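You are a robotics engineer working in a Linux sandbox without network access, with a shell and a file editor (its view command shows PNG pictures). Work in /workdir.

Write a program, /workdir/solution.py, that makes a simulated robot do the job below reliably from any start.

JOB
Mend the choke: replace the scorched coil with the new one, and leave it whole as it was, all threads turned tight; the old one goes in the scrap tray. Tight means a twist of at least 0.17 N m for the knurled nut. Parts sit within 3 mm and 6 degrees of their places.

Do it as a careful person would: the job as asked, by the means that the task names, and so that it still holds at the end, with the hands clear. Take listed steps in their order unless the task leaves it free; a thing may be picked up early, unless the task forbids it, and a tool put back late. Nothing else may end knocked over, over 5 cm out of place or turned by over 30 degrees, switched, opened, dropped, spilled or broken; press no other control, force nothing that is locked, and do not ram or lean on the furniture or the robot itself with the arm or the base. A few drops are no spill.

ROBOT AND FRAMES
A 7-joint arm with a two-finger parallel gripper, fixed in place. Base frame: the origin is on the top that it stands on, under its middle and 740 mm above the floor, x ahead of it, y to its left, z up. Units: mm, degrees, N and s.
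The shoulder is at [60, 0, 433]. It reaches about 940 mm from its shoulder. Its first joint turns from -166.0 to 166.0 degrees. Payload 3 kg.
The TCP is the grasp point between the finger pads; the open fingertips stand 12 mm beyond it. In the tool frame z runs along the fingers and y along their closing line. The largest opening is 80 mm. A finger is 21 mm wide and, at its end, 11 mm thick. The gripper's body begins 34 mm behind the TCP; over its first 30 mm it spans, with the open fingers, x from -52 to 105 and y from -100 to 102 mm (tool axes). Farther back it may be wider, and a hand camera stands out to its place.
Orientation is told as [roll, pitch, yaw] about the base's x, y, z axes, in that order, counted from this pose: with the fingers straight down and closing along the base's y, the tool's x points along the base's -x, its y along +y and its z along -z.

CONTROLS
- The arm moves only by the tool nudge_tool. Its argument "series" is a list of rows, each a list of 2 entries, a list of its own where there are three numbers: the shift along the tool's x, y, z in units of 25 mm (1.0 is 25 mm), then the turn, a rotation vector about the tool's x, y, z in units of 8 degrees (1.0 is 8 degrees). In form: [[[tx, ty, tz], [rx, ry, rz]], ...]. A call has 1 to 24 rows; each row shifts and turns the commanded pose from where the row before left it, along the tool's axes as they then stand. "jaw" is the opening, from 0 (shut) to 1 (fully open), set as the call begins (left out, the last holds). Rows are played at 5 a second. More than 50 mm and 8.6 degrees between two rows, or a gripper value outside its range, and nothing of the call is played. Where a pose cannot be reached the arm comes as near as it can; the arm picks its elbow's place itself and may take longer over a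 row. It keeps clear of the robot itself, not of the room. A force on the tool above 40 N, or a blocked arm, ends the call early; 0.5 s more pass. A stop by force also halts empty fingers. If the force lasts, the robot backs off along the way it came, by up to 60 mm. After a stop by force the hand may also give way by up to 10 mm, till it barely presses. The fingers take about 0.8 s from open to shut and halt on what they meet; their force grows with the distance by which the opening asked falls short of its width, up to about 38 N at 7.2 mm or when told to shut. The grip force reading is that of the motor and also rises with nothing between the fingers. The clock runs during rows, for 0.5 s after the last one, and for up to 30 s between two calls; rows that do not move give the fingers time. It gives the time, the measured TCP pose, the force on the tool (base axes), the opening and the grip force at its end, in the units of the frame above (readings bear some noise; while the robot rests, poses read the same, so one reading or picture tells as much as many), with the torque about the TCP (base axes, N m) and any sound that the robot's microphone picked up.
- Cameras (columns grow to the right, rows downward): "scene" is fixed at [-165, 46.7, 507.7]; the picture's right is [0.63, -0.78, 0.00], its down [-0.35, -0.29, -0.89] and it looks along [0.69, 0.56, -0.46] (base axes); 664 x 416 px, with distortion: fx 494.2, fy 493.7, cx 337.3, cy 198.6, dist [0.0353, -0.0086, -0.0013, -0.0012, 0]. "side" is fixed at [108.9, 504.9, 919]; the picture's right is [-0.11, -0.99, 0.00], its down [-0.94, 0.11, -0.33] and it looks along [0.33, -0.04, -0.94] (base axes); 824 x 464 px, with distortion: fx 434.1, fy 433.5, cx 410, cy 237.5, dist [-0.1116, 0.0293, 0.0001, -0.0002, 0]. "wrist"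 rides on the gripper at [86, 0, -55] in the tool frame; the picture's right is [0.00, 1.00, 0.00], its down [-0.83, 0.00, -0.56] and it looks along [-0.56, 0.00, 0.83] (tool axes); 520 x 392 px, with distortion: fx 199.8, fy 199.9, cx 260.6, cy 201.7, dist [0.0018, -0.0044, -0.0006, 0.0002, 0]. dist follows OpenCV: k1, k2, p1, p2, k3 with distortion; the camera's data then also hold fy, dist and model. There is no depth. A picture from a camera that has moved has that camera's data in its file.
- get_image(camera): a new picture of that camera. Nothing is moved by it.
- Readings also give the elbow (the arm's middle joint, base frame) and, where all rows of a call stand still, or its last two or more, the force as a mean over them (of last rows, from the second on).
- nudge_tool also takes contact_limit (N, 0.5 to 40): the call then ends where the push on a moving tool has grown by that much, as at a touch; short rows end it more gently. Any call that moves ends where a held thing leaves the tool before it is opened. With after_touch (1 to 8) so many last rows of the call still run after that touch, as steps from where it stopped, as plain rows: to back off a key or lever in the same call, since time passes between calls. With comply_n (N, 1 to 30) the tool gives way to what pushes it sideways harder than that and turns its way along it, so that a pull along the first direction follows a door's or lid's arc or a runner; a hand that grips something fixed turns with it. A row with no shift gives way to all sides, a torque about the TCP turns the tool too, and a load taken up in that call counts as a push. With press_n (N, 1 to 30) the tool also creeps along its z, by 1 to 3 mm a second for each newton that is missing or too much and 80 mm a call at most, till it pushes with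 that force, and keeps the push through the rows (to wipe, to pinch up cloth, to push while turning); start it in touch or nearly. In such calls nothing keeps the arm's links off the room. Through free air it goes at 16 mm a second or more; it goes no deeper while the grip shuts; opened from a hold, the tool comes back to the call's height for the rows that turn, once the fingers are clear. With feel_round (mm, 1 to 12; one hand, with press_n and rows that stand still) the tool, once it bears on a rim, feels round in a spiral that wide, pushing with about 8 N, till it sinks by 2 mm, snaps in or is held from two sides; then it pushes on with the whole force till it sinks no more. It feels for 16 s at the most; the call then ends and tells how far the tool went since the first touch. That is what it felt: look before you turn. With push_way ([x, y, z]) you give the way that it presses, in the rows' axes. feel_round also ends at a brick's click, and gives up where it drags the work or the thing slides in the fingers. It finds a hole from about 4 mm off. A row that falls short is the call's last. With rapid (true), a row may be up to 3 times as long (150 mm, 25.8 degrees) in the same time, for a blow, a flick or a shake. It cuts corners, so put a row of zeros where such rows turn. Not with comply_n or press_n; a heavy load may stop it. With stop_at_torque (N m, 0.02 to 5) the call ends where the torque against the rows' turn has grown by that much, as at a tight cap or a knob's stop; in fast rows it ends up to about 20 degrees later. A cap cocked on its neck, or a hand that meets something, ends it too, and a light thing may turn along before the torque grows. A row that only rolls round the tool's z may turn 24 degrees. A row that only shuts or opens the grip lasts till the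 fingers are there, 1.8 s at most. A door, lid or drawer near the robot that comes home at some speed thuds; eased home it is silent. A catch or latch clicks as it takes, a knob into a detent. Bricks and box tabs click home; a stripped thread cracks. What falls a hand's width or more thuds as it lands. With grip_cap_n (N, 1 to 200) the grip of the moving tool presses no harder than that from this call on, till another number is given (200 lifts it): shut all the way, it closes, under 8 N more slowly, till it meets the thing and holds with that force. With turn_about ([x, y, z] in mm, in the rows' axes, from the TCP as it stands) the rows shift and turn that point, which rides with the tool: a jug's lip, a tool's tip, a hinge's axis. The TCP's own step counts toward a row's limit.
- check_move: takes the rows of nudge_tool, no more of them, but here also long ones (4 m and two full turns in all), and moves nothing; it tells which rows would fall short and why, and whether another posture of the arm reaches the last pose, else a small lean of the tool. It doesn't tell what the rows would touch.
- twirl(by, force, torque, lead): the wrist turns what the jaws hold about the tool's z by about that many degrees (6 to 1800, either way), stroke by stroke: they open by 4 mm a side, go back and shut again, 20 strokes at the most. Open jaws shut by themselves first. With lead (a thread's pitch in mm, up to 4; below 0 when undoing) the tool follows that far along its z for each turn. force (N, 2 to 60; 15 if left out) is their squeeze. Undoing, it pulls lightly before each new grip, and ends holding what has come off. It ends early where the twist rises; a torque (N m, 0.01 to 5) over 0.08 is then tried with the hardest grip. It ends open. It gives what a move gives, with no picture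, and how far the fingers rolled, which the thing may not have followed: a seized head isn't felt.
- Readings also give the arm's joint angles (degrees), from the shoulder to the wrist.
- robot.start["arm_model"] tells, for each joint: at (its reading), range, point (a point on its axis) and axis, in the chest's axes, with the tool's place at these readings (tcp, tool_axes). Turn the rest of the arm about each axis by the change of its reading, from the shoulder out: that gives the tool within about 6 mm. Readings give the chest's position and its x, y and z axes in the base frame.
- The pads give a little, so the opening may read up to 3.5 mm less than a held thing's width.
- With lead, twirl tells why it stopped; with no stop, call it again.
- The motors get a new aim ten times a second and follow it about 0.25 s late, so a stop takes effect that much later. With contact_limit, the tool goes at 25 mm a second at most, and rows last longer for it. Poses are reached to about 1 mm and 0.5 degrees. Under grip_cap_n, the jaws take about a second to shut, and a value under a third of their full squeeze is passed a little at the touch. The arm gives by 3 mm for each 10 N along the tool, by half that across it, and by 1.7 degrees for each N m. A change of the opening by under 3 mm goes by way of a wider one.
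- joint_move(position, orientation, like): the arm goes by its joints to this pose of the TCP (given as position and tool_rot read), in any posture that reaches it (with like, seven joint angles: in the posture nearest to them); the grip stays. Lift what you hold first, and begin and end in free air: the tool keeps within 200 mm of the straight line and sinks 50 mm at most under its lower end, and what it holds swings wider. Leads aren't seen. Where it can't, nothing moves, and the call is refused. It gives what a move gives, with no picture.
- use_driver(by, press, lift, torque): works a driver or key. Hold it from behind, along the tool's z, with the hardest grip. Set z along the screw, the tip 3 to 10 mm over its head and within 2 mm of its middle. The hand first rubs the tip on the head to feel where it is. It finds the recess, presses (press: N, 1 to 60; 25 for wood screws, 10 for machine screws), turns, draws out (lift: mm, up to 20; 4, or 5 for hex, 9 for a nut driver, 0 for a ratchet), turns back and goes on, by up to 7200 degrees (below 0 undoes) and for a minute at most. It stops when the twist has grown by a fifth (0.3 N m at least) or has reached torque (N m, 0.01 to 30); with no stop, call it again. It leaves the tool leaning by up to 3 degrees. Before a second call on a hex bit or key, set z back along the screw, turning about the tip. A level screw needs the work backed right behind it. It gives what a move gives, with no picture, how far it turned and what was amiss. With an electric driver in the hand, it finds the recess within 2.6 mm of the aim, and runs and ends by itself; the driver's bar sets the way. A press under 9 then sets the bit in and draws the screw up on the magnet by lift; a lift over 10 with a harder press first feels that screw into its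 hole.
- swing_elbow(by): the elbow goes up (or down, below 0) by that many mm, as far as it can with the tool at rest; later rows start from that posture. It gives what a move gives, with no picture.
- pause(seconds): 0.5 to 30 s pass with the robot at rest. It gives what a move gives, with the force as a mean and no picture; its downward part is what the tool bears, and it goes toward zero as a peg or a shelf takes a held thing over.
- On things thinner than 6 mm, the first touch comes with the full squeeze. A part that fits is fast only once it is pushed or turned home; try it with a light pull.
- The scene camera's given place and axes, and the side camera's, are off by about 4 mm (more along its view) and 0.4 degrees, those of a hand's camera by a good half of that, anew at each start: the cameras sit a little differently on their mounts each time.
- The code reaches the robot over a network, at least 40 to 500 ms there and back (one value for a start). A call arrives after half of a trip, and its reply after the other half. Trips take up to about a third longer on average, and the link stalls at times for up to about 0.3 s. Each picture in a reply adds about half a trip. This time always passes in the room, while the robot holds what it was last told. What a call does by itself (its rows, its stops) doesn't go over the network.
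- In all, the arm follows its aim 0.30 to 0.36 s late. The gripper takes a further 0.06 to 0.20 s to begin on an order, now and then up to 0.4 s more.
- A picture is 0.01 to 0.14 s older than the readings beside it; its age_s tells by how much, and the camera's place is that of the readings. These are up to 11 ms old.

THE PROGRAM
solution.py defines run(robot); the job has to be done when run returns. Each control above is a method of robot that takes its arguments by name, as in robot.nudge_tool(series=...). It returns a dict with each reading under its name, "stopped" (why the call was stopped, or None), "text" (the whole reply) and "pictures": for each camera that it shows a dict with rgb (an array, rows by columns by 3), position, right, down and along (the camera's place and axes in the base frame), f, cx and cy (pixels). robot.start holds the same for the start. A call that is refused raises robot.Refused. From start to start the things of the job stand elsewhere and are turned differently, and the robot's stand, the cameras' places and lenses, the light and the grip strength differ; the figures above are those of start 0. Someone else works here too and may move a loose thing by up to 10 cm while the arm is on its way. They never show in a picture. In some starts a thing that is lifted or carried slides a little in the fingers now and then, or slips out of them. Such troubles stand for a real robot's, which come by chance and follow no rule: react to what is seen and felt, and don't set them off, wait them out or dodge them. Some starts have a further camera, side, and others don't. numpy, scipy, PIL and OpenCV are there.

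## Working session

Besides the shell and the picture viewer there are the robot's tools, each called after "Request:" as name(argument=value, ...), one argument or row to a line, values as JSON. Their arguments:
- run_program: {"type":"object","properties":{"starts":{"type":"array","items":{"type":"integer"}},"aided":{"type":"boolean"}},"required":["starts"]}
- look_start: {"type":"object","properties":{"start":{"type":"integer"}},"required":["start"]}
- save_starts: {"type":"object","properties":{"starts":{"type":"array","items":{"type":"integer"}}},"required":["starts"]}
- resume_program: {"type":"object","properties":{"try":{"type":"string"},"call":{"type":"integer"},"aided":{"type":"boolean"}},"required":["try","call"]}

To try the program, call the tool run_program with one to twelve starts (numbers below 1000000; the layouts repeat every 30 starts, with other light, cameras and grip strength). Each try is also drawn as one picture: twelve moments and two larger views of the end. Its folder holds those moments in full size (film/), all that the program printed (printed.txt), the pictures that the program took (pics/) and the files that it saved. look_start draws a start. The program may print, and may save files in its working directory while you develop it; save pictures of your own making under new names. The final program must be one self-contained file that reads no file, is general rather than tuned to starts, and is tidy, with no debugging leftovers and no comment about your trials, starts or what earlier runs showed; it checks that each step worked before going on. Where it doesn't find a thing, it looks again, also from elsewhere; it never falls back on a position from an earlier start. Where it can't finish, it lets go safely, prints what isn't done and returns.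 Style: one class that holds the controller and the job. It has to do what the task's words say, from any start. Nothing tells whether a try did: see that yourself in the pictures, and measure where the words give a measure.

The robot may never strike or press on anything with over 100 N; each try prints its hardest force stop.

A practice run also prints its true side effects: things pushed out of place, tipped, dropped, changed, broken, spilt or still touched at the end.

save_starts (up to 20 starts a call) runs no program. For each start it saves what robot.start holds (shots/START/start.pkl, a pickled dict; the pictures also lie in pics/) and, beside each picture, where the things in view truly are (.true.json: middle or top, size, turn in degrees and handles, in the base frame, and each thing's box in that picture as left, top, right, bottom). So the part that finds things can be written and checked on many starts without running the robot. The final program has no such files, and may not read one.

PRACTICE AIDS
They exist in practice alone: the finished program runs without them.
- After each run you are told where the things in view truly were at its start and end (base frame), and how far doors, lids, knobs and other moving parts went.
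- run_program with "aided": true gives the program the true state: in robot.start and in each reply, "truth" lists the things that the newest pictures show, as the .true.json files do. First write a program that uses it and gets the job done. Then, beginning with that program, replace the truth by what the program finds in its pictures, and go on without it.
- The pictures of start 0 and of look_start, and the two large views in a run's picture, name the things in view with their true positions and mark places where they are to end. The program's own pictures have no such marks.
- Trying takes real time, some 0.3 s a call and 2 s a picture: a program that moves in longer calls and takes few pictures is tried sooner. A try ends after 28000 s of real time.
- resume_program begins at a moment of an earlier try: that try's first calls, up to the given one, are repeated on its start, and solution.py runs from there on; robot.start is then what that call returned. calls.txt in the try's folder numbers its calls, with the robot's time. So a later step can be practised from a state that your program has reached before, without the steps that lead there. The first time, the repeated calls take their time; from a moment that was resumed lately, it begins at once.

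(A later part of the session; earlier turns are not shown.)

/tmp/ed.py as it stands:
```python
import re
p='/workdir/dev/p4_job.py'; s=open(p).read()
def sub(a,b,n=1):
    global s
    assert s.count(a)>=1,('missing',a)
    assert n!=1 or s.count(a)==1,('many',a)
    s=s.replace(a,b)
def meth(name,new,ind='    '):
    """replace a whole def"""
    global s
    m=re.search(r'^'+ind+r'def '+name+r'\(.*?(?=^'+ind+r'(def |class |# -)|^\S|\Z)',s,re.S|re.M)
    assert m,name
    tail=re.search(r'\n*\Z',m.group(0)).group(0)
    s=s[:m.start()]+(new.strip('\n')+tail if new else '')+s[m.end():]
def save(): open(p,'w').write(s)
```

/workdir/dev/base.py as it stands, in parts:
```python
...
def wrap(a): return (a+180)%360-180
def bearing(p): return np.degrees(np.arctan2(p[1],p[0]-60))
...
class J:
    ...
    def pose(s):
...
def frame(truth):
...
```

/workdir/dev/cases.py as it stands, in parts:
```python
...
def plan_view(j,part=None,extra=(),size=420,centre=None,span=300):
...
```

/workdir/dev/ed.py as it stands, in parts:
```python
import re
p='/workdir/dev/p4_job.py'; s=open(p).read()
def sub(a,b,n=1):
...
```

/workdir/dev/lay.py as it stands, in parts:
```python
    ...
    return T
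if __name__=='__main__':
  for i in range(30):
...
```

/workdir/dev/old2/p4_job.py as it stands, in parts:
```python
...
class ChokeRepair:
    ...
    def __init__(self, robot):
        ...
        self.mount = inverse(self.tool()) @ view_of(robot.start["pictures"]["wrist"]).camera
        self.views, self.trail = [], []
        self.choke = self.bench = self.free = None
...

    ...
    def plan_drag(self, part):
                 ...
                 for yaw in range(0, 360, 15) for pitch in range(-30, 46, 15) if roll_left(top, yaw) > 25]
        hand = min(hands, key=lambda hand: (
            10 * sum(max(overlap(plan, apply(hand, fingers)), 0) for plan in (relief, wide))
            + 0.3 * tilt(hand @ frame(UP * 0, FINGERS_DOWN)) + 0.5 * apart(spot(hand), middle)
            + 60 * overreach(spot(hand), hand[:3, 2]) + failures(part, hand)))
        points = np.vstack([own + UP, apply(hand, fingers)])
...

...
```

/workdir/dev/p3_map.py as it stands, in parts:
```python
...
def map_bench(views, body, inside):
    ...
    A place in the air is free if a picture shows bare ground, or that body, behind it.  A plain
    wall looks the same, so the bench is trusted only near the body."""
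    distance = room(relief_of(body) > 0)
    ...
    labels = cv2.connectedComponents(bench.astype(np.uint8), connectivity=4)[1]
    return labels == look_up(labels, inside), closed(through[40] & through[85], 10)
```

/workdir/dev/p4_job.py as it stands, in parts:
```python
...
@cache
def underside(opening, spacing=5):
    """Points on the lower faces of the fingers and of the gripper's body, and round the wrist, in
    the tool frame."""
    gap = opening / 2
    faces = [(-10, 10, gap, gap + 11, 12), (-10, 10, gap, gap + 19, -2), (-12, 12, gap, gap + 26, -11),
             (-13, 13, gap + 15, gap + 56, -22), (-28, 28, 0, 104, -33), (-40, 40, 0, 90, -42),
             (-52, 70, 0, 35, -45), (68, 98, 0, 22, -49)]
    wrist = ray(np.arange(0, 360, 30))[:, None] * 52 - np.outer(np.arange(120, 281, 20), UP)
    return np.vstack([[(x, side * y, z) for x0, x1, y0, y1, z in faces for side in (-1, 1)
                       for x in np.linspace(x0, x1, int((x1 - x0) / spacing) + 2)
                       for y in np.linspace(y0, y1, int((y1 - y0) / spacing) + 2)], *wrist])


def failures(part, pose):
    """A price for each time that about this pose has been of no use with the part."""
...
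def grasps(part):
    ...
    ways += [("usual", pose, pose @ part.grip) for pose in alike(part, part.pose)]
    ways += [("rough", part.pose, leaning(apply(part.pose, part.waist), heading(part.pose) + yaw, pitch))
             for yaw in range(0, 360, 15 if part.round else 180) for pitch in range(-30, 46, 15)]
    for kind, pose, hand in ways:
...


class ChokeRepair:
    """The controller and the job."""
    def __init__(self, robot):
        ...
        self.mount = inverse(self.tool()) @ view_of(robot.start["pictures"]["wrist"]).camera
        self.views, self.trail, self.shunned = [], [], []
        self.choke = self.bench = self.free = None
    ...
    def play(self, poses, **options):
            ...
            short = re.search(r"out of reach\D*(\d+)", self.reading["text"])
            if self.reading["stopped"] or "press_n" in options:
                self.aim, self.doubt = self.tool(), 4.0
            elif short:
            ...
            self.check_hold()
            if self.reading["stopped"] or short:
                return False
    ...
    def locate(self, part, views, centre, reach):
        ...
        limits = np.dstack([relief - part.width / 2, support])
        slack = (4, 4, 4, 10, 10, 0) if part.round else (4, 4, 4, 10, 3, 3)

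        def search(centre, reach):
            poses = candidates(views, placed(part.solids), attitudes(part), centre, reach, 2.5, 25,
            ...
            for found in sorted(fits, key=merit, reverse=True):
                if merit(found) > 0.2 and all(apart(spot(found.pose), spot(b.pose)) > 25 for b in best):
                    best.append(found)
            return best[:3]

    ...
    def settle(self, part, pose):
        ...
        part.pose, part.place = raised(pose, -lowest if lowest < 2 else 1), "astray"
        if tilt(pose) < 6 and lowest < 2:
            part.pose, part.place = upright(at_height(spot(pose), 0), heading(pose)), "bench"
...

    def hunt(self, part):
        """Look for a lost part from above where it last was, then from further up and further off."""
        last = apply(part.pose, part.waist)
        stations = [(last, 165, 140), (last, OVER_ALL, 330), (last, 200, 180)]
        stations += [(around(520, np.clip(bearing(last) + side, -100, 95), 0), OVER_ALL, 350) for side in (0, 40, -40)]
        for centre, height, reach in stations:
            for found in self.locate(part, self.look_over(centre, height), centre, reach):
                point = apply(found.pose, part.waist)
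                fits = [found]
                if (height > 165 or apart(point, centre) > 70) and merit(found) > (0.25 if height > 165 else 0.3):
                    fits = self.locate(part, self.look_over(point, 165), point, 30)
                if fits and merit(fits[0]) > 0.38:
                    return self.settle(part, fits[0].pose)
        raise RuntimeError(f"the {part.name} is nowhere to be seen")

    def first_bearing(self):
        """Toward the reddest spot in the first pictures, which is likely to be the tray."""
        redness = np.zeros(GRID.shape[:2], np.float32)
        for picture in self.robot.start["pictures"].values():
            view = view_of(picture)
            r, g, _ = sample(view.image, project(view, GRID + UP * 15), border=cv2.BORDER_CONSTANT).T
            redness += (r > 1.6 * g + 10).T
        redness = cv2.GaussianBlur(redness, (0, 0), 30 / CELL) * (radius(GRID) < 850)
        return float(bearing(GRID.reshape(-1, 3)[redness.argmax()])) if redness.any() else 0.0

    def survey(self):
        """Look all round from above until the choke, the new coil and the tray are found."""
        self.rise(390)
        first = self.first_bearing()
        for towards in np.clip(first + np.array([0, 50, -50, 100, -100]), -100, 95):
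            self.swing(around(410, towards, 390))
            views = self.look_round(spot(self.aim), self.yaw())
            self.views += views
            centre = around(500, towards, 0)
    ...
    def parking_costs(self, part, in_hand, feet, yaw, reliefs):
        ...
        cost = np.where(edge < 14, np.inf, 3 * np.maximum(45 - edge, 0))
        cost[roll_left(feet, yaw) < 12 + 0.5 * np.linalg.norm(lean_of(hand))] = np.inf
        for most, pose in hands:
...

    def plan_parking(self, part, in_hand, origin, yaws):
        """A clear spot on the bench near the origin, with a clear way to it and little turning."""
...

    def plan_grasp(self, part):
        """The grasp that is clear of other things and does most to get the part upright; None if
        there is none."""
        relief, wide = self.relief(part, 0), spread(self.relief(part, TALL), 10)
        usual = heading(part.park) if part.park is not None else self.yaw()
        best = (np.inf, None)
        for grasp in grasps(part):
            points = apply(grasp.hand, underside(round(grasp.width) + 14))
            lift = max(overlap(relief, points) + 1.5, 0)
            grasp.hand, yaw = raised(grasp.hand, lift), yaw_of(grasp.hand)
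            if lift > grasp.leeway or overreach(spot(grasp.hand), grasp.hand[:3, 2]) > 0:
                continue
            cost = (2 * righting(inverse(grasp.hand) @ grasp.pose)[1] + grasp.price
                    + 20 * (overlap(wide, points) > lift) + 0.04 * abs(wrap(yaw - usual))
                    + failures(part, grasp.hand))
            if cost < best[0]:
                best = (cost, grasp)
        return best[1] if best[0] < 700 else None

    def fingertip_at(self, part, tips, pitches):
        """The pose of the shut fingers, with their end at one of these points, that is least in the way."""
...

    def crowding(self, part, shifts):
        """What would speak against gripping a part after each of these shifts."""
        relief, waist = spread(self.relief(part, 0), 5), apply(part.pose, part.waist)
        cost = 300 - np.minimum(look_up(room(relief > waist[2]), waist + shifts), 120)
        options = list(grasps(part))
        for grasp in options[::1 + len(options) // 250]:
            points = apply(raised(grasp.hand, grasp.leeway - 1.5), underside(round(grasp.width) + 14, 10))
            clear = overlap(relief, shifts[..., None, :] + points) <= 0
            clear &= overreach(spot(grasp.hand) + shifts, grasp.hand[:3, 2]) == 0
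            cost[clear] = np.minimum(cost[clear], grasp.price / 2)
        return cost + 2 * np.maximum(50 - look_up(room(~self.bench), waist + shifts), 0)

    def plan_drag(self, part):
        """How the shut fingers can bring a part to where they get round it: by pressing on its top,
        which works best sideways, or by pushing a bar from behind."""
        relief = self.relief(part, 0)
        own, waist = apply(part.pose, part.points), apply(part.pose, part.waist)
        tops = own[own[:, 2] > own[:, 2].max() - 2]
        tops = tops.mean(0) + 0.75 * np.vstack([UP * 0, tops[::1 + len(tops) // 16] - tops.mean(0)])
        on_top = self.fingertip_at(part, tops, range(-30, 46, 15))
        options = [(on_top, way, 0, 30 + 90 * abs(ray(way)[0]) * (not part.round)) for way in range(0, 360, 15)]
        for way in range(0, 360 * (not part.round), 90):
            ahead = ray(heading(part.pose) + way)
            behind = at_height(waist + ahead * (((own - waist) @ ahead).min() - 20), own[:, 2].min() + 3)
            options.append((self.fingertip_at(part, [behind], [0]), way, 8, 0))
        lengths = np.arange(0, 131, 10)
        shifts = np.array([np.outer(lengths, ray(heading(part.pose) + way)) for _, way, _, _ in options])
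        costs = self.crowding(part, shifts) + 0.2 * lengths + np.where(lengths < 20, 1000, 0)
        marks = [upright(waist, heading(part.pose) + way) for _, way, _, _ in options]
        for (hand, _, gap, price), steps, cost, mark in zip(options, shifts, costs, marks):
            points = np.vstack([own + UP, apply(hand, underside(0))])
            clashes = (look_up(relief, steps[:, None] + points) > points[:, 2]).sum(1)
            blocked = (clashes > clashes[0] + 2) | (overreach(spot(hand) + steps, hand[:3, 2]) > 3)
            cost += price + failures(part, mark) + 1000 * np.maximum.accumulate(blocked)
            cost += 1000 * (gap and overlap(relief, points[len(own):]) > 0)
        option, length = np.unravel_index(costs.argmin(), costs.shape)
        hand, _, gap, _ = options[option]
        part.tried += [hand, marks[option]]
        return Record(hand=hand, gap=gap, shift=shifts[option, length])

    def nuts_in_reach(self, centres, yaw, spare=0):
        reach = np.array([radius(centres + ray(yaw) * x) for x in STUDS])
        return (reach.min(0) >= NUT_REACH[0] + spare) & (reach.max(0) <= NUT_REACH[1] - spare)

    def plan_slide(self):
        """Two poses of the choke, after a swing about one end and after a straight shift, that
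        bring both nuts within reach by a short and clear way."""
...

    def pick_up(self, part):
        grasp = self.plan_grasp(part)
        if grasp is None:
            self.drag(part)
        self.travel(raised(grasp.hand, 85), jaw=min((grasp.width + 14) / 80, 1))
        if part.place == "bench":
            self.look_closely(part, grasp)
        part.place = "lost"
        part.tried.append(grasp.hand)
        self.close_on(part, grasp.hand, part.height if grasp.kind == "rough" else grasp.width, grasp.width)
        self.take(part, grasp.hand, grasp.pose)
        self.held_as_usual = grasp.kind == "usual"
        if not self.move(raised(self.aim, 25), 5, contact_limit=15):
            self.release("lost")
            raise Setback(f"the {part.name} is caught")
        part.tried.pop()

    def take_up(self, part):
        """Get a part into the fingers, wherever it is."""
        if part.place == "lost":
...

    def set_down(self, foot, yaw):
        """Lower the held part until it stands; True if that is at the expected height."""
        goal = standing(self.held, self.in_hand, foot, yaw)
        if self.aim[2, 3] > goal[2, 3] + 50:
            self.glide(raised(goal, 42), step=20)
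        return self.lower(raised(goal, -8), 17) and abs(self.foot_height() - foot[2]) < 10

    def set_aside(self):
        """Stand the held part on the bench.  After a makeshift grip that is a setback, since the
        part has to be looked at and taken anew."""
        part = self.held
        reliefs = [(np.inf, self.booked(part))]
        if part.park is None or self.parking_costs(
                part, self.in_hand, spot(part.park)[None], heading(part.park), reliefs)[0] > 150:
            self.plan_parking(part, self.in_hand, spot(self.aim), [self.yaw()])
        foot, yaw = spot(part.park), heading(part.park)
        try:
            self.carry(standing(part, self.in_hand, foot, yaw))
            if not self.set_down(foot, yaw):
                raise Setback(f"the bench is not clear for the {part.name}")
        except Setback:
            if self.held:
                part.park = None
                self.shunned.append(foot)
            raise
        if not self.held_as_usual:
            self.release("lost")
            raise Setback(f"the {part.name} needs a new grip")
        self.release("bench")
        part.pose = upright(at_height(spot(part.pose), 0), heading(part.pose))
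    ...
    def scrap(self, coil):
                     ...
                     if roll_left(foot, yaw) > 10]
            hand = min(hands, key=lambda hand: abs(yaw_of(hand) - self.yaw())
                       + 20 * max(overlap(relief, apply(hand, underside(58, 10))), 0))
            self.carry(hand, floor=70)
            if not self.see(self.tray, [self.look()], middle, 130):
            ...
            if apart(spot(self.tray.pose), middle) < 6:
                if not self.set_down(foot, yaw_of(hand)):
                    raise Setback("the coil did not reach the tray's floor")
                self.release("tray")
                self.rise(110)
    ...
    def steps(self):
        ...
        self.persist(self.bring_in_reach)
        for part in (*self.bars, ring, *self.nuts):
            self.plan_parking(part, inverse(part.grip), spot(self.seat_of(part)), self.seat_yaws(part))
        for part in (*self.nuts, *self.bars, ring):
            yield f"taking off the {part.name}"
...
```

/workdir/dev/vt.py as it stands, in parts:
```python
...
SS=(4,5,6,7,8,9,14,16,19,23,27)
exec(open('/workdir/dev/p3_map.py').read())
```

View /tmp/a.png

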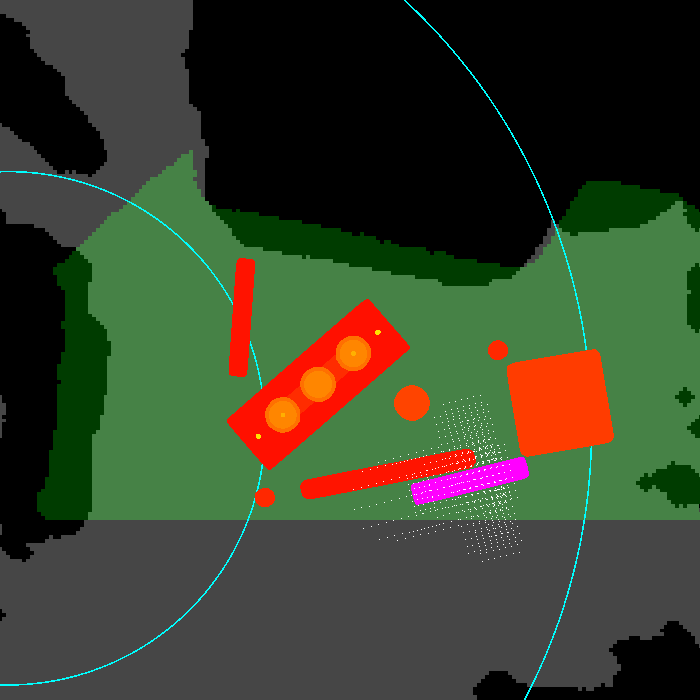

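```bash
cd /workdir; mkdir -p dev/old3; cp dev/p?_*.py dev/old3/; cat > /tmp/e1.py <<'E'
exec(open('/workdir/dev/ed.py').read())
meth('underside','''
def underside(opening, spacing=5):
    """Points on the lower faces of the fingers and of the gripper's body, on its sides and round
    the wrist, in the tool frame."""
    gap = opening / 2
    faces = [(-10, 10, gap, gap + 11, 12), (-10, 10, gap, gap + 19, -2), (-12, 12, gap, gap + 26, -11),
             (-13, 13, gap + 15, gap + 56, -22), (-28, 28, 0, 104, -33), (-40, 40, 0, 90, -42),
             (-52, 70, 0, 35, -45), (68, 98, 0, 22, -49)]
    faces += [(x, x, 0, y, z) for x, y in ((-52, 35), (-40, 90), (40, 90)) for z in (-70, -95)]
    wrist = ray(np.arange(0, 360, 30))[:, None] * 52 - np.outer(np.arange(120, 281, 20), UP)
    return np.vstack([[(x, side * y, z) for x0, x1, y0, y1, z in faces for side in (-1, 1)
                       for x in np.linspace(x0, x1, int(np.ceil((x1 - x0) / spacing)) + 1)
                       for y in np.linspace(y0, y1, int(np.ceil((y1 - y0) / spacing)) + 1)], *wrist])
''','')
meth('plan_parking','''
    def lanes(self, part):
        """Where the bars that come off after a part will pass while it lies on the bench."""
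        lanes = np.zeros(GRID.shape[:2], np.uint8)
        for bar in self.bars:
            if bar.park is not None and bar.seat[2] < part.seat[2]:
                ends = [patch(pose, bar.length, bar.width + 30) for pose in (self.seat_of(bar), bar.park)]
                cv2.fillConvexPoly(lanes, cv2.convexHull(cells(np.vstack(ends))), 5)
        return lanes

    def plan_parking(self, part, in_hand, origin, yaws):
        """A clear spot on the bench near the origin, with a clear way to it and little turning;
        None if there is none."""
        relief = self.booked(part)
        reliefs = [(price, spread(relief, by)) for price, by in ((np.inf, 5), (120, 10), (50, 20))]
        reliefs += [(300, spread(self.booked(part, TALL), 10)), (150, self.lanes(part))]
        feet = GRID[::2, ::2][(self.bench & (relief == 0))[::2, ::2]]
        feet = feet[(radius(feet) > 280) & (radius(feet) < 750)]
        cost = np.linalg.norm(feet - at_height(origin, 0), axis=1)
        cost += 3 * np.abs(radius(feet) - radius(feet).clip(330, 660))
        cost += sum(150 * (np.linalg.norm(feet - foot, axis=1) < 60) for foot in self.shunned)
        for blocked, wanted, price in ((~self.free, 100, 4), (relief_of(self.loose(part)) > 16, 50, 2)):
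            way = look_up(room(blocked), np.linspace(origin, feet, 12))
            cost += price * np.maximum(min(way[0, 0], wanted) - way.min(0), 0)
        best = (np.inf, None)
        for yaw in sorted(yaws[0] + np.arange(0, 360, 15), key=lambda yaw: abs(wrap(yaw - yaws[0]))):
            total = cost + 0.8 * np.min([np.abs(unwound(feet, yaw) - other) for other in yaws], axis=0)
            near = total < best[0]
            if near.any():
                total = total[near] + self.parking_costs(part, in_hand, feet[near], yaw, reliefs)
                if total.min() < best[0]:
                    best = (total.min(), upright(feet[near][total.argmin()], yaw))
        return best[1]

    def plan_layout(self, ring):
        """Places for all that comes off.  The last bar to come off gets the nearest one, so that
        nothing is carried over the others; on a crowded bench the longest goes first."""
        for bars in (self.bars[::-1], self.bars):
            parts = [*bars, ring, *self.nuts]
            for part in parts:
                part.park = None
            for part in parts:
                part.park = self.plan_parking(part, inverse(part.grip), spot(self.seat_of(part)),
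                                              self.seat_yaws(part))
            if all(part.park is not None for part in parts):
                return
        raise RuntimeError("there is no room on the bench for the parts")

    def find_parking(self, part, in_hand, hand):
        """Keep a part's place if it suits this grip, or else take another; False if there is none."""
        if part.park is None or self.parking_costs(part, in_hand, spot(part.park)[None], heading(part.park),
                                                   [(np.inf, self.booked(part))])[0] > 150:
            park = self.plan_parking(part, in_hand, spot(hand), [yaw_of(hand)])
            if park is None:
                return False
            part.park = park
        return True
''')
meth('plan_grasp','''
    def plan_grasp(self, part):
        """The grasp that is clear of other things and does most to get the part upright.  A makeshift
        one needs a place where the part can be put down again.  None if there is no such grasp."""
        relief, wide = self.relief(part, 0), spread(self.relief(part, TALL), 10)
        usual = heading(part.park) if part.park is not None else self.yaw()
        options = []
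        for grasp in grasps(part):
            points = apply(grasp.hand, underside(round(grasp.width) + 14))
            lift = max(overlap(relief, points) + 1.5, 0)
            grasp.hand = raised(grasp.hand, lift)
            grasp.price += (2 * righting(inverse(grasp.hand) @ grasp.pose)[1] + 20 * (overlap(wide, points) > lift)
                            + 0.04 * abs(wrap(yaw_of(grasp.hand) - usual)) + failures(part, grasp.hand))
            if lift <= grasp.leeway and grasp.price < 600 and not overreach(spot(grasp.hand), grasp.hand[:3, 2]):
                options.append(grasp)
        for grasp in sorted(options, key=lambda grasp: grasp.price)[:4]:
            if grasp.kind == "usual" or self.find_parking(part, inverse(grasp.hand) @ grasp.pose, grasp.hand):
                return grasp
        return None
''')
meth('fingertip_at','''
    def fingertips(self, part, tips, yaws, reliefs):
        """A few poses of the shut fingers that are clear of other things, with their end at one of
        these points (best the first), and a price for each."""
        options = []
        for tip, yaw, pitch in product(tips, yaws, range(-30, 46, 15)):
            hand = leaning(tip, yaw, pitch) @ frame([10 * np.sign(pitch), 0, -12])
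            if roll_left(tip, yaw) > 25 and not overreach(spot(hand), hand[:3, 2]):
                hard, soft = (overlap(relief, apply(hand, underside(0))) for relief in reliefs)
                price = np.clip(soft, 0, 40) + 0.6 * abs(pitch) + apart(tip, tips[0]) + failures(part, hand)
                options += [(price, hand)] * (hard <= 0)
        return sorted(options, key=lambda option: option[0])[:6]
''')
meth('crowding','''
    def crowding(self, part, shifts):
        """What would speak against gripping a part after each of these shifts."""
        relief, waist = spread(self.relief(part, 0), 5), apply(part.pose, part.waist)
        cost = np.full(shifts.shape[:-1], 300.0)
        options = list(grasps(part))
        for grasp in options[::1 + len(options) // 250]:
            points = apply(raised(grasp.hand, grasp.leeway - 1.5), underside(round(grasp.width) + 14, 10))
            better = (cost > grasp.price) & (overreach(spot(grasp.hand) + shifts, grasp.hand[:3, 2]) == 0)
            clear = overlap(relief, shifts[better][:, None] + points) <= 0
            cost[better] = np.where(clear, grasp.price, cost[better])
        cost -= 0.7 * np.minimum(look_up(room(relief > waist[2]), waist + shifts), 90)
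        return cost + 3 * np.maximum(40 - look_up(room(~self.bench), waist + shifts), 0)
''')
meth('plan_drag','''
    def plan_drag(self, part):
        """How the shut fingers can bring a part to where they get round it: by pressing on its top,
        which works best across a bar, or by pushing from behind."""
        reliefs = [self.relief(part, 0), spread(self.relief(part, TALL), 10)]
        own, waist = apply(part.pose, part.points), apply(part.pose, part.waist)
        on_top = self.fingertips(part, tops(part), range(0, 360, 15), reliefs)
        ways, lengths = np.arange(0, 360, 15), np.arange(0, 151, 10)
        shifts = lengths[:, None] * ray(heading(part.pose) + ways)[:, None]
        costs = self.crowding(part, shifts)
        costs = (costs + np.roll(costs, 1, 1) + np.roll(costs, 2, 1)) / 3 + 0.3 * lengths
        costs[:, :3] = np.inf
        best = Record(cost=np.inf)
        for way, steps, cost in zip(ways, shifts, costs):
            facing = heading(part.pose) + way
            lengthwise = 1 if part.threaded else abs(ray(way)[0]) * (not part.round)
            options = [(price + 20 + 90 * lengthwise, hand, 0) for price, hand in on_top]
            if part.round or way % 90 == 0:
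                behind = waist + ray(facing) * (((own - waist) @ ray(facing)).min() - 20)
                options += [(price, hand, 8) for price, hand in self.fingertips(
                    part, [at_height(behind, own[:, 2].min() + 3)], facing + np.arange(0, 360, 90), reliefs)]
            mark = upright(waist, facing)
            for price, hand, gap in options:
                points = np.vstack([own + UP, apply(hand, underside(0))])
                clashes = (look_up(reliefs[0], steps[:, None] + points) > points[:, 2]).sum(1)
                blocked = (clashes > clashes[0] + 2) | (overreach(spot(hand) + steps, hand[:3, 2]) > 3)
                total = cost + price + failures(part, mark) + 250 * np.maximum.accumulate(blocked)
                if total.min() < best.cost:
                    best = Record(cost=total.min(), hand=hand, mark=mark, gap=gap, shift=steps[total.argmin()])
        if best.cost == np.inf:
            raise RuntimeError(f"the {part.name} lies where the fingers cannot get at it")
        part.tried += [best.hand, best.mark]
        return best
''')
sub('''class ChokeRepair:''','''def tops(part):
    """Points on top of a loose part where a fingertip may press, the middle one first."""
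    own = apply(part.pose, part.points)
    if part.round:
        top = own[own[:, 2] > own[:, 2].max() - 2]
        return top.mean(0) + 0.75 * np.vstack([UP * 0, top[::1 + len(top) // 8] - top.mean(0)])
    slices = [own[np.abs(part.points[:, 0] - share * part.length) < 6] for share in (0, -0.2, 0.2, -0.4, 0.4)]
    return [points[points[:, 2] > points[:, 2].max() - 2].mean(0) for points in slices]


class ChokeRepair:''')
sub('''        for part in (*self.bars, ring, *self.nuts):
            self.plan_parking(part, inverse(part.grip), spot(self.seat_of(part)), self.seat_yaws(part))
''','''        self.plan_layout(ring)
''')
save()
E
python3 /tmp/e1.py; cat > dev/lays.py <<'E'
exec(open('/workdir/dev/cases.py').read())
import os
def layouts():
    done=set()
    for f in sorted(glob.glob('/workdir/runs/*/map.npz'),reverse=True):
        run=f.split('/')[-2]; n=int(run.split('start')[1])%30
        if n in done or int(run[:3]) in(21,22): continue
        done.add(n); yield n,run
def ready(run):
    j=setup(run); d=room(relief_of(j.scene())>0); j.bench=j.bench&(d<220); j.free=j.free&(d<320)
    if not j.nuts_in_reach(spot(j.choke),heading(j.choke)): j.choke=j.plan_slide()[-1]
    j.coils[1].name='scorched coil'; j.new_coil.seat=j.coils[1].seat
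    return j
E
cat > /tmp/l1.py <<'E'
exec(open('/workdir/dev/lays.py').read())
from multiprocessing import Pool
def one(a):
    n,run=a; j=ready(run); t=time.process_time(); j.plan_layout(j.rings[1])
    pickle.dump([p.park for p in j.parts],open(f'/tmp/parks{n}.pkl','wb'))
    return lab(plan_view(j,size=250,span=330),f'{n} {time.process_time()-t:.0f}s')
with Pool(2) as P: mont(P.map(one,sorted(layouts())),6)
E
time python3 /tmp/l1.py
```

```text
real	1m6.371s
user	2m0.051s
sys	0m2.620s
```

View /tmp/a.png

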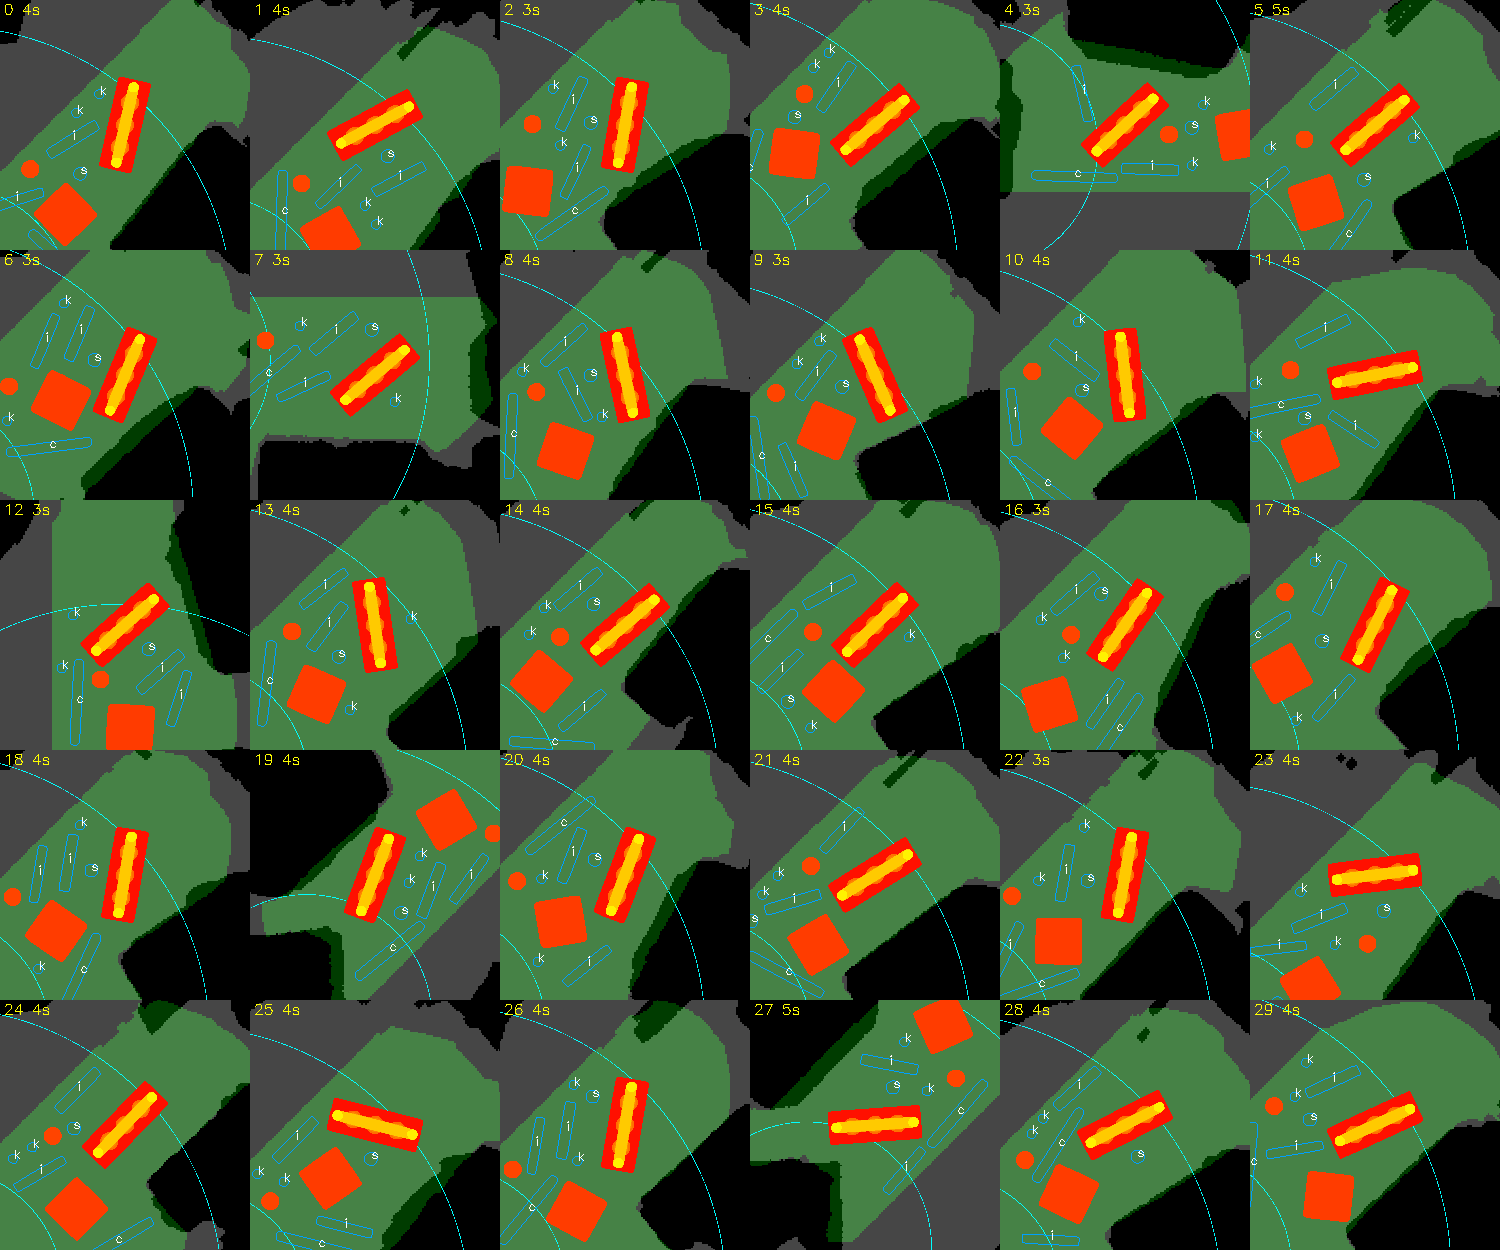

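```bash
cd /workdir; cat > dev/mc.py <<'E'
# offline: random drops, then the planners with roughly ideal execution
exec(open('/workdir/dev/lays.py').read())
from multiprocessing import Pool
MODE=sys.argv[1]; N=int(sys.argv[2]); SEED=int(sys.argv[3]) if len(sys.argv)>3 else 0
def rest(j,p,centre,yaw,rng,lying=False,wide=True):
    rel=relief_of(j.scene(p)); best=None
    pts=np.vstack([p.points,patch(frame(UP*0),p.length,p.width*.9)]) if not p.round else p.points
    att=[[0,90,0]] if lying else [[0,0,0]] if p.round else [[0,q,0] for q in (0,3,-3,5,-5,8,-8,12,-12,18,-18,25,-25)]+[[r,0,0] for r in(18,-18)]
    for k in range(80 if wide else 25):
        d=np.r_[rng.normal(0,18 if wide else 6,2),0]*(k>0)
        for a in att:
            T=frame(at_height(centre+d,0),turn(UP*yaw)@turn(a))@frame(-p.waist); P=apply(T,pts); o=overlap(rel,P)
            touch=pts[look_up(rel,P)-P[:,2]>o-1.5]
            stable=p.round or (touch[:,0].min()<0<touch[:,0].max())
            c=o+0.25*np.linalg.norm(d)+100*(not stable)+60*(p.round and o>27)
            if best is None or c<best[0]: best=(c,raised(T,o))
    return best[1]
def note(j,p,T):
    low=apply(T,p.points)[:,2].min(); p.pose=T; p.place='bench' if tilt(T)<1 and low<1 else 'astray'
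def episode(j,p,rng):
    log=''; first=plan_view(j,p,centre=spot(p.pose),size=300,span=260)
    for step in range(10):
        g=j.plan_grasp(p)
        if g is None:
            try: d=j.plan_drag(p)
            except RuntimeError: return log+'X',first
            log+='p' if d.gap else 't'
            rel=j.relief(p,0); own=apply(p.pose,p.points)+UP; c0=(look_up(rel,own)>own[:,2]).sum(); s=0*UP
            for f in np.linspace(0,rng.uniform(.7,1),30):
                if (look_up(rel,own+f*d.shift)>own[:,2]).sum()>c0+2: break
                s=f*d.shift
            w=apply(p.pose,p.waist)+s; ly=p.round and tilt(p.pose)>45
            note(j,p,rest(j,p,w,heading(p.pose@frame(UP*0,turn([0,-90*ly,0])))+rng.normal(0,4),rng,ly,False)); continue
        if g.kind=='usual': return log+'U',first
        log+=g.kind[0]; p.tried.append(g.hand); ih=inverse(g.hand)@g.pose
        T=standing(p,ih,spot(p.park),heading(p.park))@ih
        if tilt(T)<(40 if not p.threaded else 33): note(j,p,upright(spot(p.park),heading(T)))
        else: note(j,p,rest(j,p,spot(p.park),np.degrees(np.arctan2(T[1,2],T[0,2])),rng,True,False))
    return log+'X',first
def one(a):
    n,run=a; j=ready(run); rng=np.random.default_rng(n+100*SEED); ring=j.rings[1]; out=[]
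    if MODE=='old':
        j.lanes=lambda part:np.zeros(GRID.shape[:2],np.uint8)
        for p in (*j.bars,ring,*j.nuts): p.park=j.plan_parking(p,inverse(p.grip),spot(j.seat_of(p)),j.seat_yaws(p))
    else: j.plan_layout(ring)
    order=[*j.nuts,*j.bars,ring,j.coils[1],j.new_coil]; parks={id(p):p.park for p in order}; coil=j.new_coil.pose
    for k in range(N):
        i=[2,3,4,4,3,0,1,5,6,7][(k+n)%10] if SEED<10 else [2,3,4][k%3]; p=order[i]
        for m,q in enumerate(order): q.park=parks[id(q)]; q.tried=[]; q.place,q.pose=('bench',q.park) if m<i else ('seat',None)
        j.new_coil.place,j.new_coil.pose='bench',coil
        if i==7: order[6].place,order[6].pose='tray',raised(j.tray.pose,4)
        end=p.park if i<6 else (j.tray.pose,coil)[i-6]; u=rng.uniform(.1,1); p.place='lost'
        y0=heading(j.choke); c=spot(j.seat_of(p))*(1-u)+spot(end)*u+np.r_[rng.normal(0,30 if p.round else 8,2),0]
        if not look_up(j.bench,c): continue
        note(j,p,rest(j,p,c,rng.uniform(0,360) if p.round else y0+u*wrap(heading(end)-y0,180)+rng.normal(0,6),rng,p.round and p is not ring and rng.random()<.6))
        pickle.dump((j.choke,[(q.name,q.place,q.pose,q.park) for q in j.parts]),open(f'/tmp/mc/{MODE}_{n}_{k}.pkl','wb'))
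        t=time.process_time(); log,im=episode(j,p,rng)
        out.append((n,k,p.name,log,time.process_time()-t,lab(np.hstack([im,plan_view(j,p,centre=spot(p.pose),size=300,span=260)]),f'{n}.{k} {p.name} {log}')))
    return out
if __name__=='__main__':
    os.makedirs('/tmp/mc',exist_ok=True)
    with Pool(2) as P: R=sum(P.map(one,sorted(layouts()),1),[])
    from collections import Counter
    for nm in sorted({r[2] for r in R}): print(nm,dict(Counter(r[3] for r in R if r[2]==nm).most_common()))
    print(len(R),'cases; cpu',np.mean([r[4] for r in R]).round(1),'dead ends',sum('X' in r[3] for r in R),'drags',sum(r[3].count('t')+r[3].count('p') for r in R))
    bad=sorted([r for r in R if 'X' in r[3] or len(r[3])>4],key=lambda r:'X' not in r[3])
    if bad: mont([r[5] for r in bad[:8]],2,f'/tmp/{MODE}.png')
E
time python3 dev/mc.py new 5
```

```text
multiprocessing.pool.RemoteTraceback: 
"""
Traceback (most recent call last):
  File "/workdir/dev/mc.py", line 57, in one
    t=time.process_time(); log,im=episode(j,p,rng)
                                  ~~~~~~~^^^^^^^^^
  File "/workdir/dev/mc.py", line 25, in episode
    try: d=j.plan_drag(p)
           ~~~~~~~~~~~^^^
  File "<string>", line 1323, in plan_drag
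  File "<string>", line 1302, in fingertips
TypeError: can't multiply sequence by non-int of type 'numpy.bool'
"""

The above exception was the direct cause of the following exception:

Traceback (most recent call last):
  File "/workdir/dev/mc.py", line 62, in <module>
    with Pool(2) as P: R=sum(P.map(one,sorted(layouts()),1),[])
                             ~~~~~^^^^^^^^^^^^^^^^^^^^^^^^^
TypeError: can't multiply sequence by non-int of type 'numpy.bool'

real	2m46.234s
user	5m11.214s
sys	0m3.724s
```

```bash
cd /workdir; python3 - <<'E'
exec(open('/workdir/dev/ed.py').read())
sub('''                options += [(price, hand)] * (hard <= 0)
''','''                if hard <= 0:
                    options.append((price, hand))
''')
save()
E
export OMP_NUM_THREADS=1 OPENBLAS_NUM_THREADS=1; (time python3 dev/mc.py new 5; time python3 dev/mc.py old 5) 2>&1 | grep -v '^$\|user\|sys'
```

```text
Still running in the background as job /tmp/bash_jobs.1000/190c72364f9c (pid 2014).
```

```bash
cd /workdir; python3 - <<'E'
import pickle
L=pickle.load(open('runs/023_start3/log.pkl','rb')); last=None
for e in L:
    for t in e['truth']:
        if t['name']=='clamp bar' and e['n']>455:
            k=(t['centre'],t['tilt'],t['yaw'])
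            if k!=last: print(e['n'],k)
            last=k
E
```

```text
465 ([589.0, 399.0, 96.0], 0, -139.0)
519 ([591.0, 397.0, 105.0], 7, -138.0)
836 ([591.0, 398.0, 105.0], 7, -138.0)
```

```bash
cat /tmp/bash_jobs.1000/190c72364f9c/stdout
```

```text
clamp bar {'U': 6, 'sU': 4, 'tU': 3, 'X': 1, 'sssssssssU': 1}
insulating bar {'sU': 11, 'U': 9, 'tU': 6, 'ssU': 1, 'ssssssssssX': 1, 'tsU': 1, 'tptpttppsU': 1}
iron yoke {'tU': 12, 'U': 5, 'tsU': 4, 'sU': 4, 'pU': 2, 'trU': 1, 'tttttptttpX': 1, 'ttttU': 1}
knurled nut {'sU': 13, 'U': 4, 'rsU': 3, 'rssU': 2, 'ssU': 2, 'ppppppppppX': 2, 'tssssU': 1, 'X': 1, 'sssU': 1}
new coil {'sU': 12, 'U': 2, 'ssU': 1}
scorched coil {'sU': 6, 'U': 5, 'ssU': 3, 'rsU': 1}
spacer ring {'U': 5, 'sU': 5, 'tU': 3, 'ssU': 2}
149 cases; cpu 3.4 dead ends 6 drags 75
real	5m38.499s
clamp bar {'tU': 6, 'sU': 5, 'U': 2, 'spssssU': 1, 'tptsU': 1}
insulating bar {'U': 8, 'sU': 6, 'psU': 2, 'ssU': 2, 'tU': 2, 'tpsU': 2, 'pppptpptptX': 1, 'ttsU': 1, 'tsU': 1, 'ptttttttptX': 1, 'ssssssssssX': 1, 'tttttttttsX': 1, 'tpttptppttX': 1, 'tpttttsU': 1}
iron yoke {'U': 9, 'sU': 9, 'tsU': 2, 'psU': 2, 'ttttttttttX': 2, 'ttttttptttX': 1, 'ttpsU': 1, 'tppttpttttX': 1, 'ppsU': 1, 'pU': 1, 'tU': 1}
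knurled nut {'sU': 8, 'ssU': 5, 'U': 3, 'rsU': 3, 'X': 3, 'tU': 2, 'tsssU': 1, 'ssssssssssX': 1, 'tsU': 1, 'rssU': 1, 'sssssU': 1}
new coil {'sU': 11, 'U': 2, 'rsU': 1, 'ssU': 1}
scorched coil {'ssU': 7, 'sU': 4, 'U': 4}
spacer ring {'sU': 5, 'tU': 4, 'U': 4, 'ssU': 1, 'X': 1}
149 cases; cpu 4.6 dead ends 14 drags 125
real	6m58.902s
```

View /tmp/new.png

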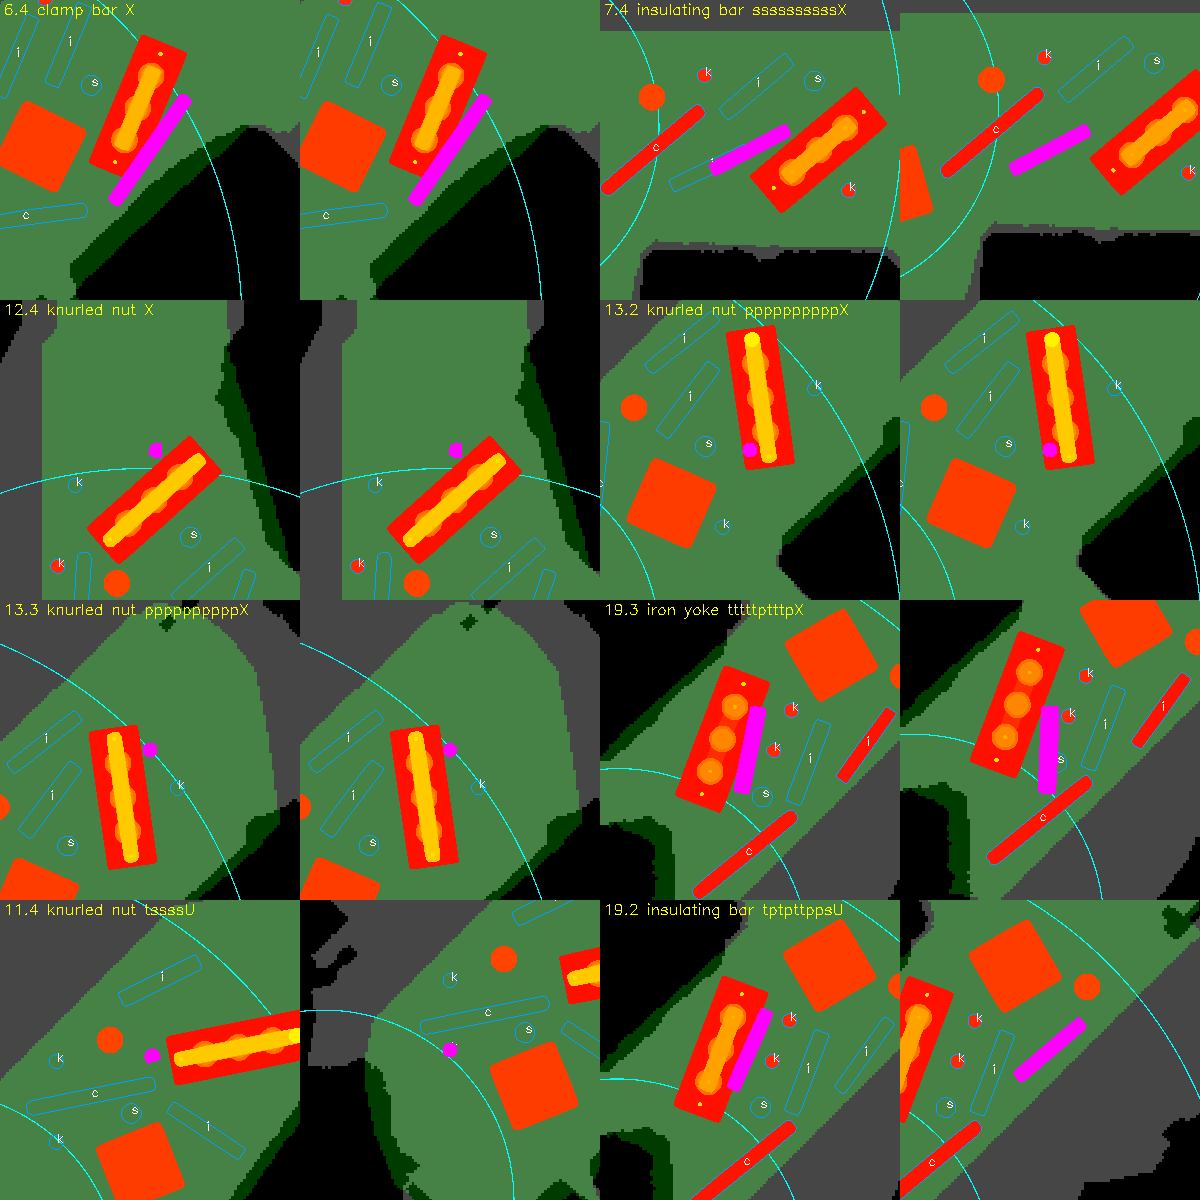

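```bash
cd /workdir; cat > /tmp/e2.py <<'E'
exec(open('/workdir/dev/ed.py').read())
sub('''            if self.reading["stopped"] or "press_n" in options:
''','''            stopped = self.reading["stopped"] or (
                not short and "press_n" not in options
                and np.linalg.norm(spot(self.tool()) - spot(batch[-1])) > 12)
            if stopped or "press_n" in options:
''')
sub('''            if self.reading["stopped"] or short:''','''            if stopped or short:''')
sub("self.views, self.trail, self.shunned = [], [], []","self.views, self.trail = [], []")
sub('''        cost += sum(150 * (np.linalg.norm(feet - foot, axis=1) < 60) for foot in self.shunned)
''','')
sub('''        cost[roll_left(feet, yaw) < 12''','''        for tried in part.tried:
            cost += 160 * (np.linalg.norm((feet - spot(tried))[:, :2], axis=1) < 40)
        cost[roll_left(feet, yaw) < 12''')
sub("(150, self.lanes(part))","(250, self.lanes(part))")
sub('''        if tilt(pose) < 6 and lowest < 2:''','''        if tilt(pose) < 6 and lowest < 2 and pose[2, 3] < 3:''')
sub('''    ways += [("rough", part.pose, leaning(apply(part.pose, part.waist), heading(part.pose) + yaw, pitch))
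''','''    waist = apply(part.pose, part.waist)
    ways += [("rough", part.pose, reachable(leaning(waist, heading(part.pose) + yaw, pitch)))
''')
meth('fingertips','''
    def fingertips(self, part, tips, yaws, reliefs):
        """The poses of the shut fingers, with their end at one of these points (best the first),
        that are least in the way, and a price for each."""
        options = []
        for tip, yaw, pitch in product(tips, yaws, range(-30, 46, 15)):
            if roll_left(tip, yaw) > 25:
                hand = reachable(leaning(tip + 12 * UP, yaw, pitch))
                hand[:3, 3] += tip - apply(hand, [-10 * np.sign(pitch), 0, 12])
                hard, soft = (max(overlap(relief, apply(hand, underside(0))), 0) for relief in reliefs)
                price = 0.6 * tilt(hand @ frame(UP * 0, FINGERS_DOWN)) + apart(tip, tips[0]) + failures(part, hand)
                if hard < 30 and overreach(spot(hand), hand[:3, 2]) < 3:
                    options.append((price + 10 * hard + min(soft, 40), hand))
        return sorted(options, key=lambda option: option[0])[:6]
''')
sub('''                if merit(found) > 0.2 and all(apart(spot(found.pose), spot(b.pose)) > 25 for b in best):
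                    best.append(found)
''','''                point = spot(found.pose)
                if (merit(found) > 0.2 and look_up(beyond, point) < 15
                        and all(apart(point, spot(other.pose)) > 25 for other in best)):
                    best.append(found)
''')
sub('''        slack = (4, 4, 4, 10, 10, 0) if part.round else (4, 4, 4, 10, 3, 3)
''','''        slack = (4, 4, 4, 10, 10, 0) if part.round else (4, 4, 4, 10, 3, 3)
        beyond = room(self.bench | self.free)
''')
meth('hunt','''
    def hunt(self, part):
        """Look for a lost part from above where it last was, then from further up and further off.
        It may have knocked its neighbours aside."""
        last = apply(part.pose, part.waist)
        stations = [(last, 165, 140), (last, OVER_ALL, 330), (last, 200, 180)]
        stations += [(around(520, np.clip(bearing(last) + side, -100, 95), 0), OVER_ALL, 350)
                     for side in (0, 40, -40)]
        doubtful = []
        for centre, height, reach in stations:
            views = self.look_over(centre, height)
            for found in self.locate(part, views, centre, reach):
                point = apply(found.pose, part.waist)
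                if height > 165 or apart(point, centre) > 70:
                    if merit(found) < (0.25 if height > 165 else 0.3):
                        continue
                    views = self.look_over(point, 165)
                    found = max(self.locate(part, views, point, 30), key=merit, default=None)
                if found and merit(found) > 0.38:
                    self.settle(part, found.pose)
                    return self.recheck_near(part, views)
                doubtful += [found] * bool(found and merit(found) > 0.3)
        if not doubtful:
            raise RuntimeError(f"the {part.name} is nowhere to be seen")
        self.settle(part, min(doubtful, key=lambda found: apart(spot(found.pose), last)).pose)

    def recheck_near(self, part, views):
        """A part that fell or was dragged may have knocked its neighbours aside."""
        for other in self.parts:
            if other.place == "bench" and other is not part and (
                    apart(spot(other.pose), spot(part.pose)) < 60 + (part.length + other.length) / 2):
                self.see(other, views, spot(other.pose), 50)
''')
sub('''        """Look for a lost part from above where it last was, then from further up and further off.
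        It may have knocked its neighbours aside."""''','''        """Look for a lost part from above where it last was, then from further up and further off."""''')
meth('pick_up','''
    def pick_up(self, part):
        grasp = self.plan_grasp(part)
        if grasp is None:
            self.drag(part)
        part.tried.append(grasp.hand)
        self.travel(raised(grasp.hand, 85), jaw=min((grasp.width + 14) / 80, 1))
        if part.place == "bench":
            self.look_closely(part, grasp)
        part.place = "lost"
        self.close_on(part, grasp.hand, part.height if grasp.kind == "rough" else grasp.width, grasp.width)
        self.take(part, grasp.hand, grasp.pose)
        self.held_as_usual = grasp.kind == "usual"
        if not self.move(raised(self.aim, 25), 5, contact_limit=15):
            self.release("lost")
            raise Setback(f"the {part.name} is caught")
        if self.held_as_usual:
            part.tried.pop()
''')
meth('set_down','''
    def set_down(self, foot, yaw):
        """Lower the held part until it stands; True if that is at the expected height.  One that is
        held anyhow may hang askew, so it is pressed flat."""
        goal = standing(self.held, self.in_hand, foot, yaw)
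        if self.aim[2, 3] > goal[2, 3] + 50:
            self.glide(raised(goal, 42), step=20)
        touched = self.lower(raised(goal, -8), 17)
        if touched and not self.held_as_usual and self.foot_height() > foot[2] + 5:
            self.move(goal, 2, contact_limit=8)
        return touched and abs(self.foot_height() - foot[2]) < (8.5 if self.held_as_usual else 25)
''')
meth('set_aside','''
    def set_aside(self):
        """Stand the held part on the bench.  After a makeshift grip that is a setback, since the
        part has to be looked at and taken anew."""
        part = self.held
        if not self.find_parking(part, self.in_hand, self.aim):
            raise RuntimeError(f"there is no room on the bench for the {part.name}")
        foot, yaw = spot(part.park), heading(part.park)
        try:
            self.carry(standing(part, self.in_hand, foot, yaw))
            if not self.set_down(foot, yaw):
                self.held_as_usual = False
                raise Setback(f"the bench is not clear for the {part.name}")
        except Setback:
            part.tried += [part.park] * bool(self.held)
            raise
        if not self.held_as_usual:
            self.release("lost")
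            raise Setback(f"the {part.name} needs a new grip")
        self.release("bench")
        part.pose = upright(at_height(spot(part.pose), 0), heading(part.pose))
''')
sub('''            hand = min(hands, key=lambda hand: abs(yaw_of(hand) - self.yaw())
                       + 20 * max(overlap(relief, apply(hand, underside(58, 10))), 0))
''','''            hand = min(hands, key=lambda hand: (
                abs(yaw_of(hand) - self.yaw()) + 20 * max(overlap(relief, apply(hand, underside(58, 10))), 0)
                + 4 * max(220 - radius(spot(hand @ self.mount)), 0) + 5 * failures(coil, hand)))
''')
sub('''                if not self.set_down(foot, yaw_of(hand)):
''','''                if not self.set_down(foot, yaw_of(hand)):
                    coil.tried.append(hand)
''')
save()
p='/workdir/dev/p3_map.py'; s=open(p).read()
sub("closed(through[40] & through[85], 10)","closed(through[40] & through[85], 10) & (distance < 320)")
sub("so the bench is trusted only near the body","so both are trusted only near the body")
save()
E
python3 /tmp/e2.py; export OMP_NUM_THREADS=1 OPENBLAS_NUM_THREADS=1; time python3 dev/mc.py new 5 1
```

```text
clamp bar {'sU': 7, 'U': 6, 'tU': 1, 'pttptpttttX': 1}
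insulating bar {'U': 13, 'tU': 7, 'sU': 5, 'ssssU': 1, 'tsU': 1, 'ttU': 1, 'pU': 1, 'ppttttttttX': 1}
iron yoke {'tU': 12, 'sU': 9, 'tsU': 4, 'pU': 2, 'U': 2, 'ssU': 1}
knurled nut {'sU': 11, 'ssU': 7, 'rsU': 4, 'U': 3, 'tssU': 2, 'tsU': 1, 'sssU': 1, 'trsssU': 1}
new coil {'sU': 9, 'U': 6}
scorched coil {'sU': 7, 'ssU': 6, 'U': 2}
spacer ring {'U': 7, 'sU': 5, 'tU': 2, 'ssU': 1}
150 cases; cpu 2.9 dead ends 2 drags 56
real	5m11.453s
user	9m24.378s
sys	0m4.262s
```

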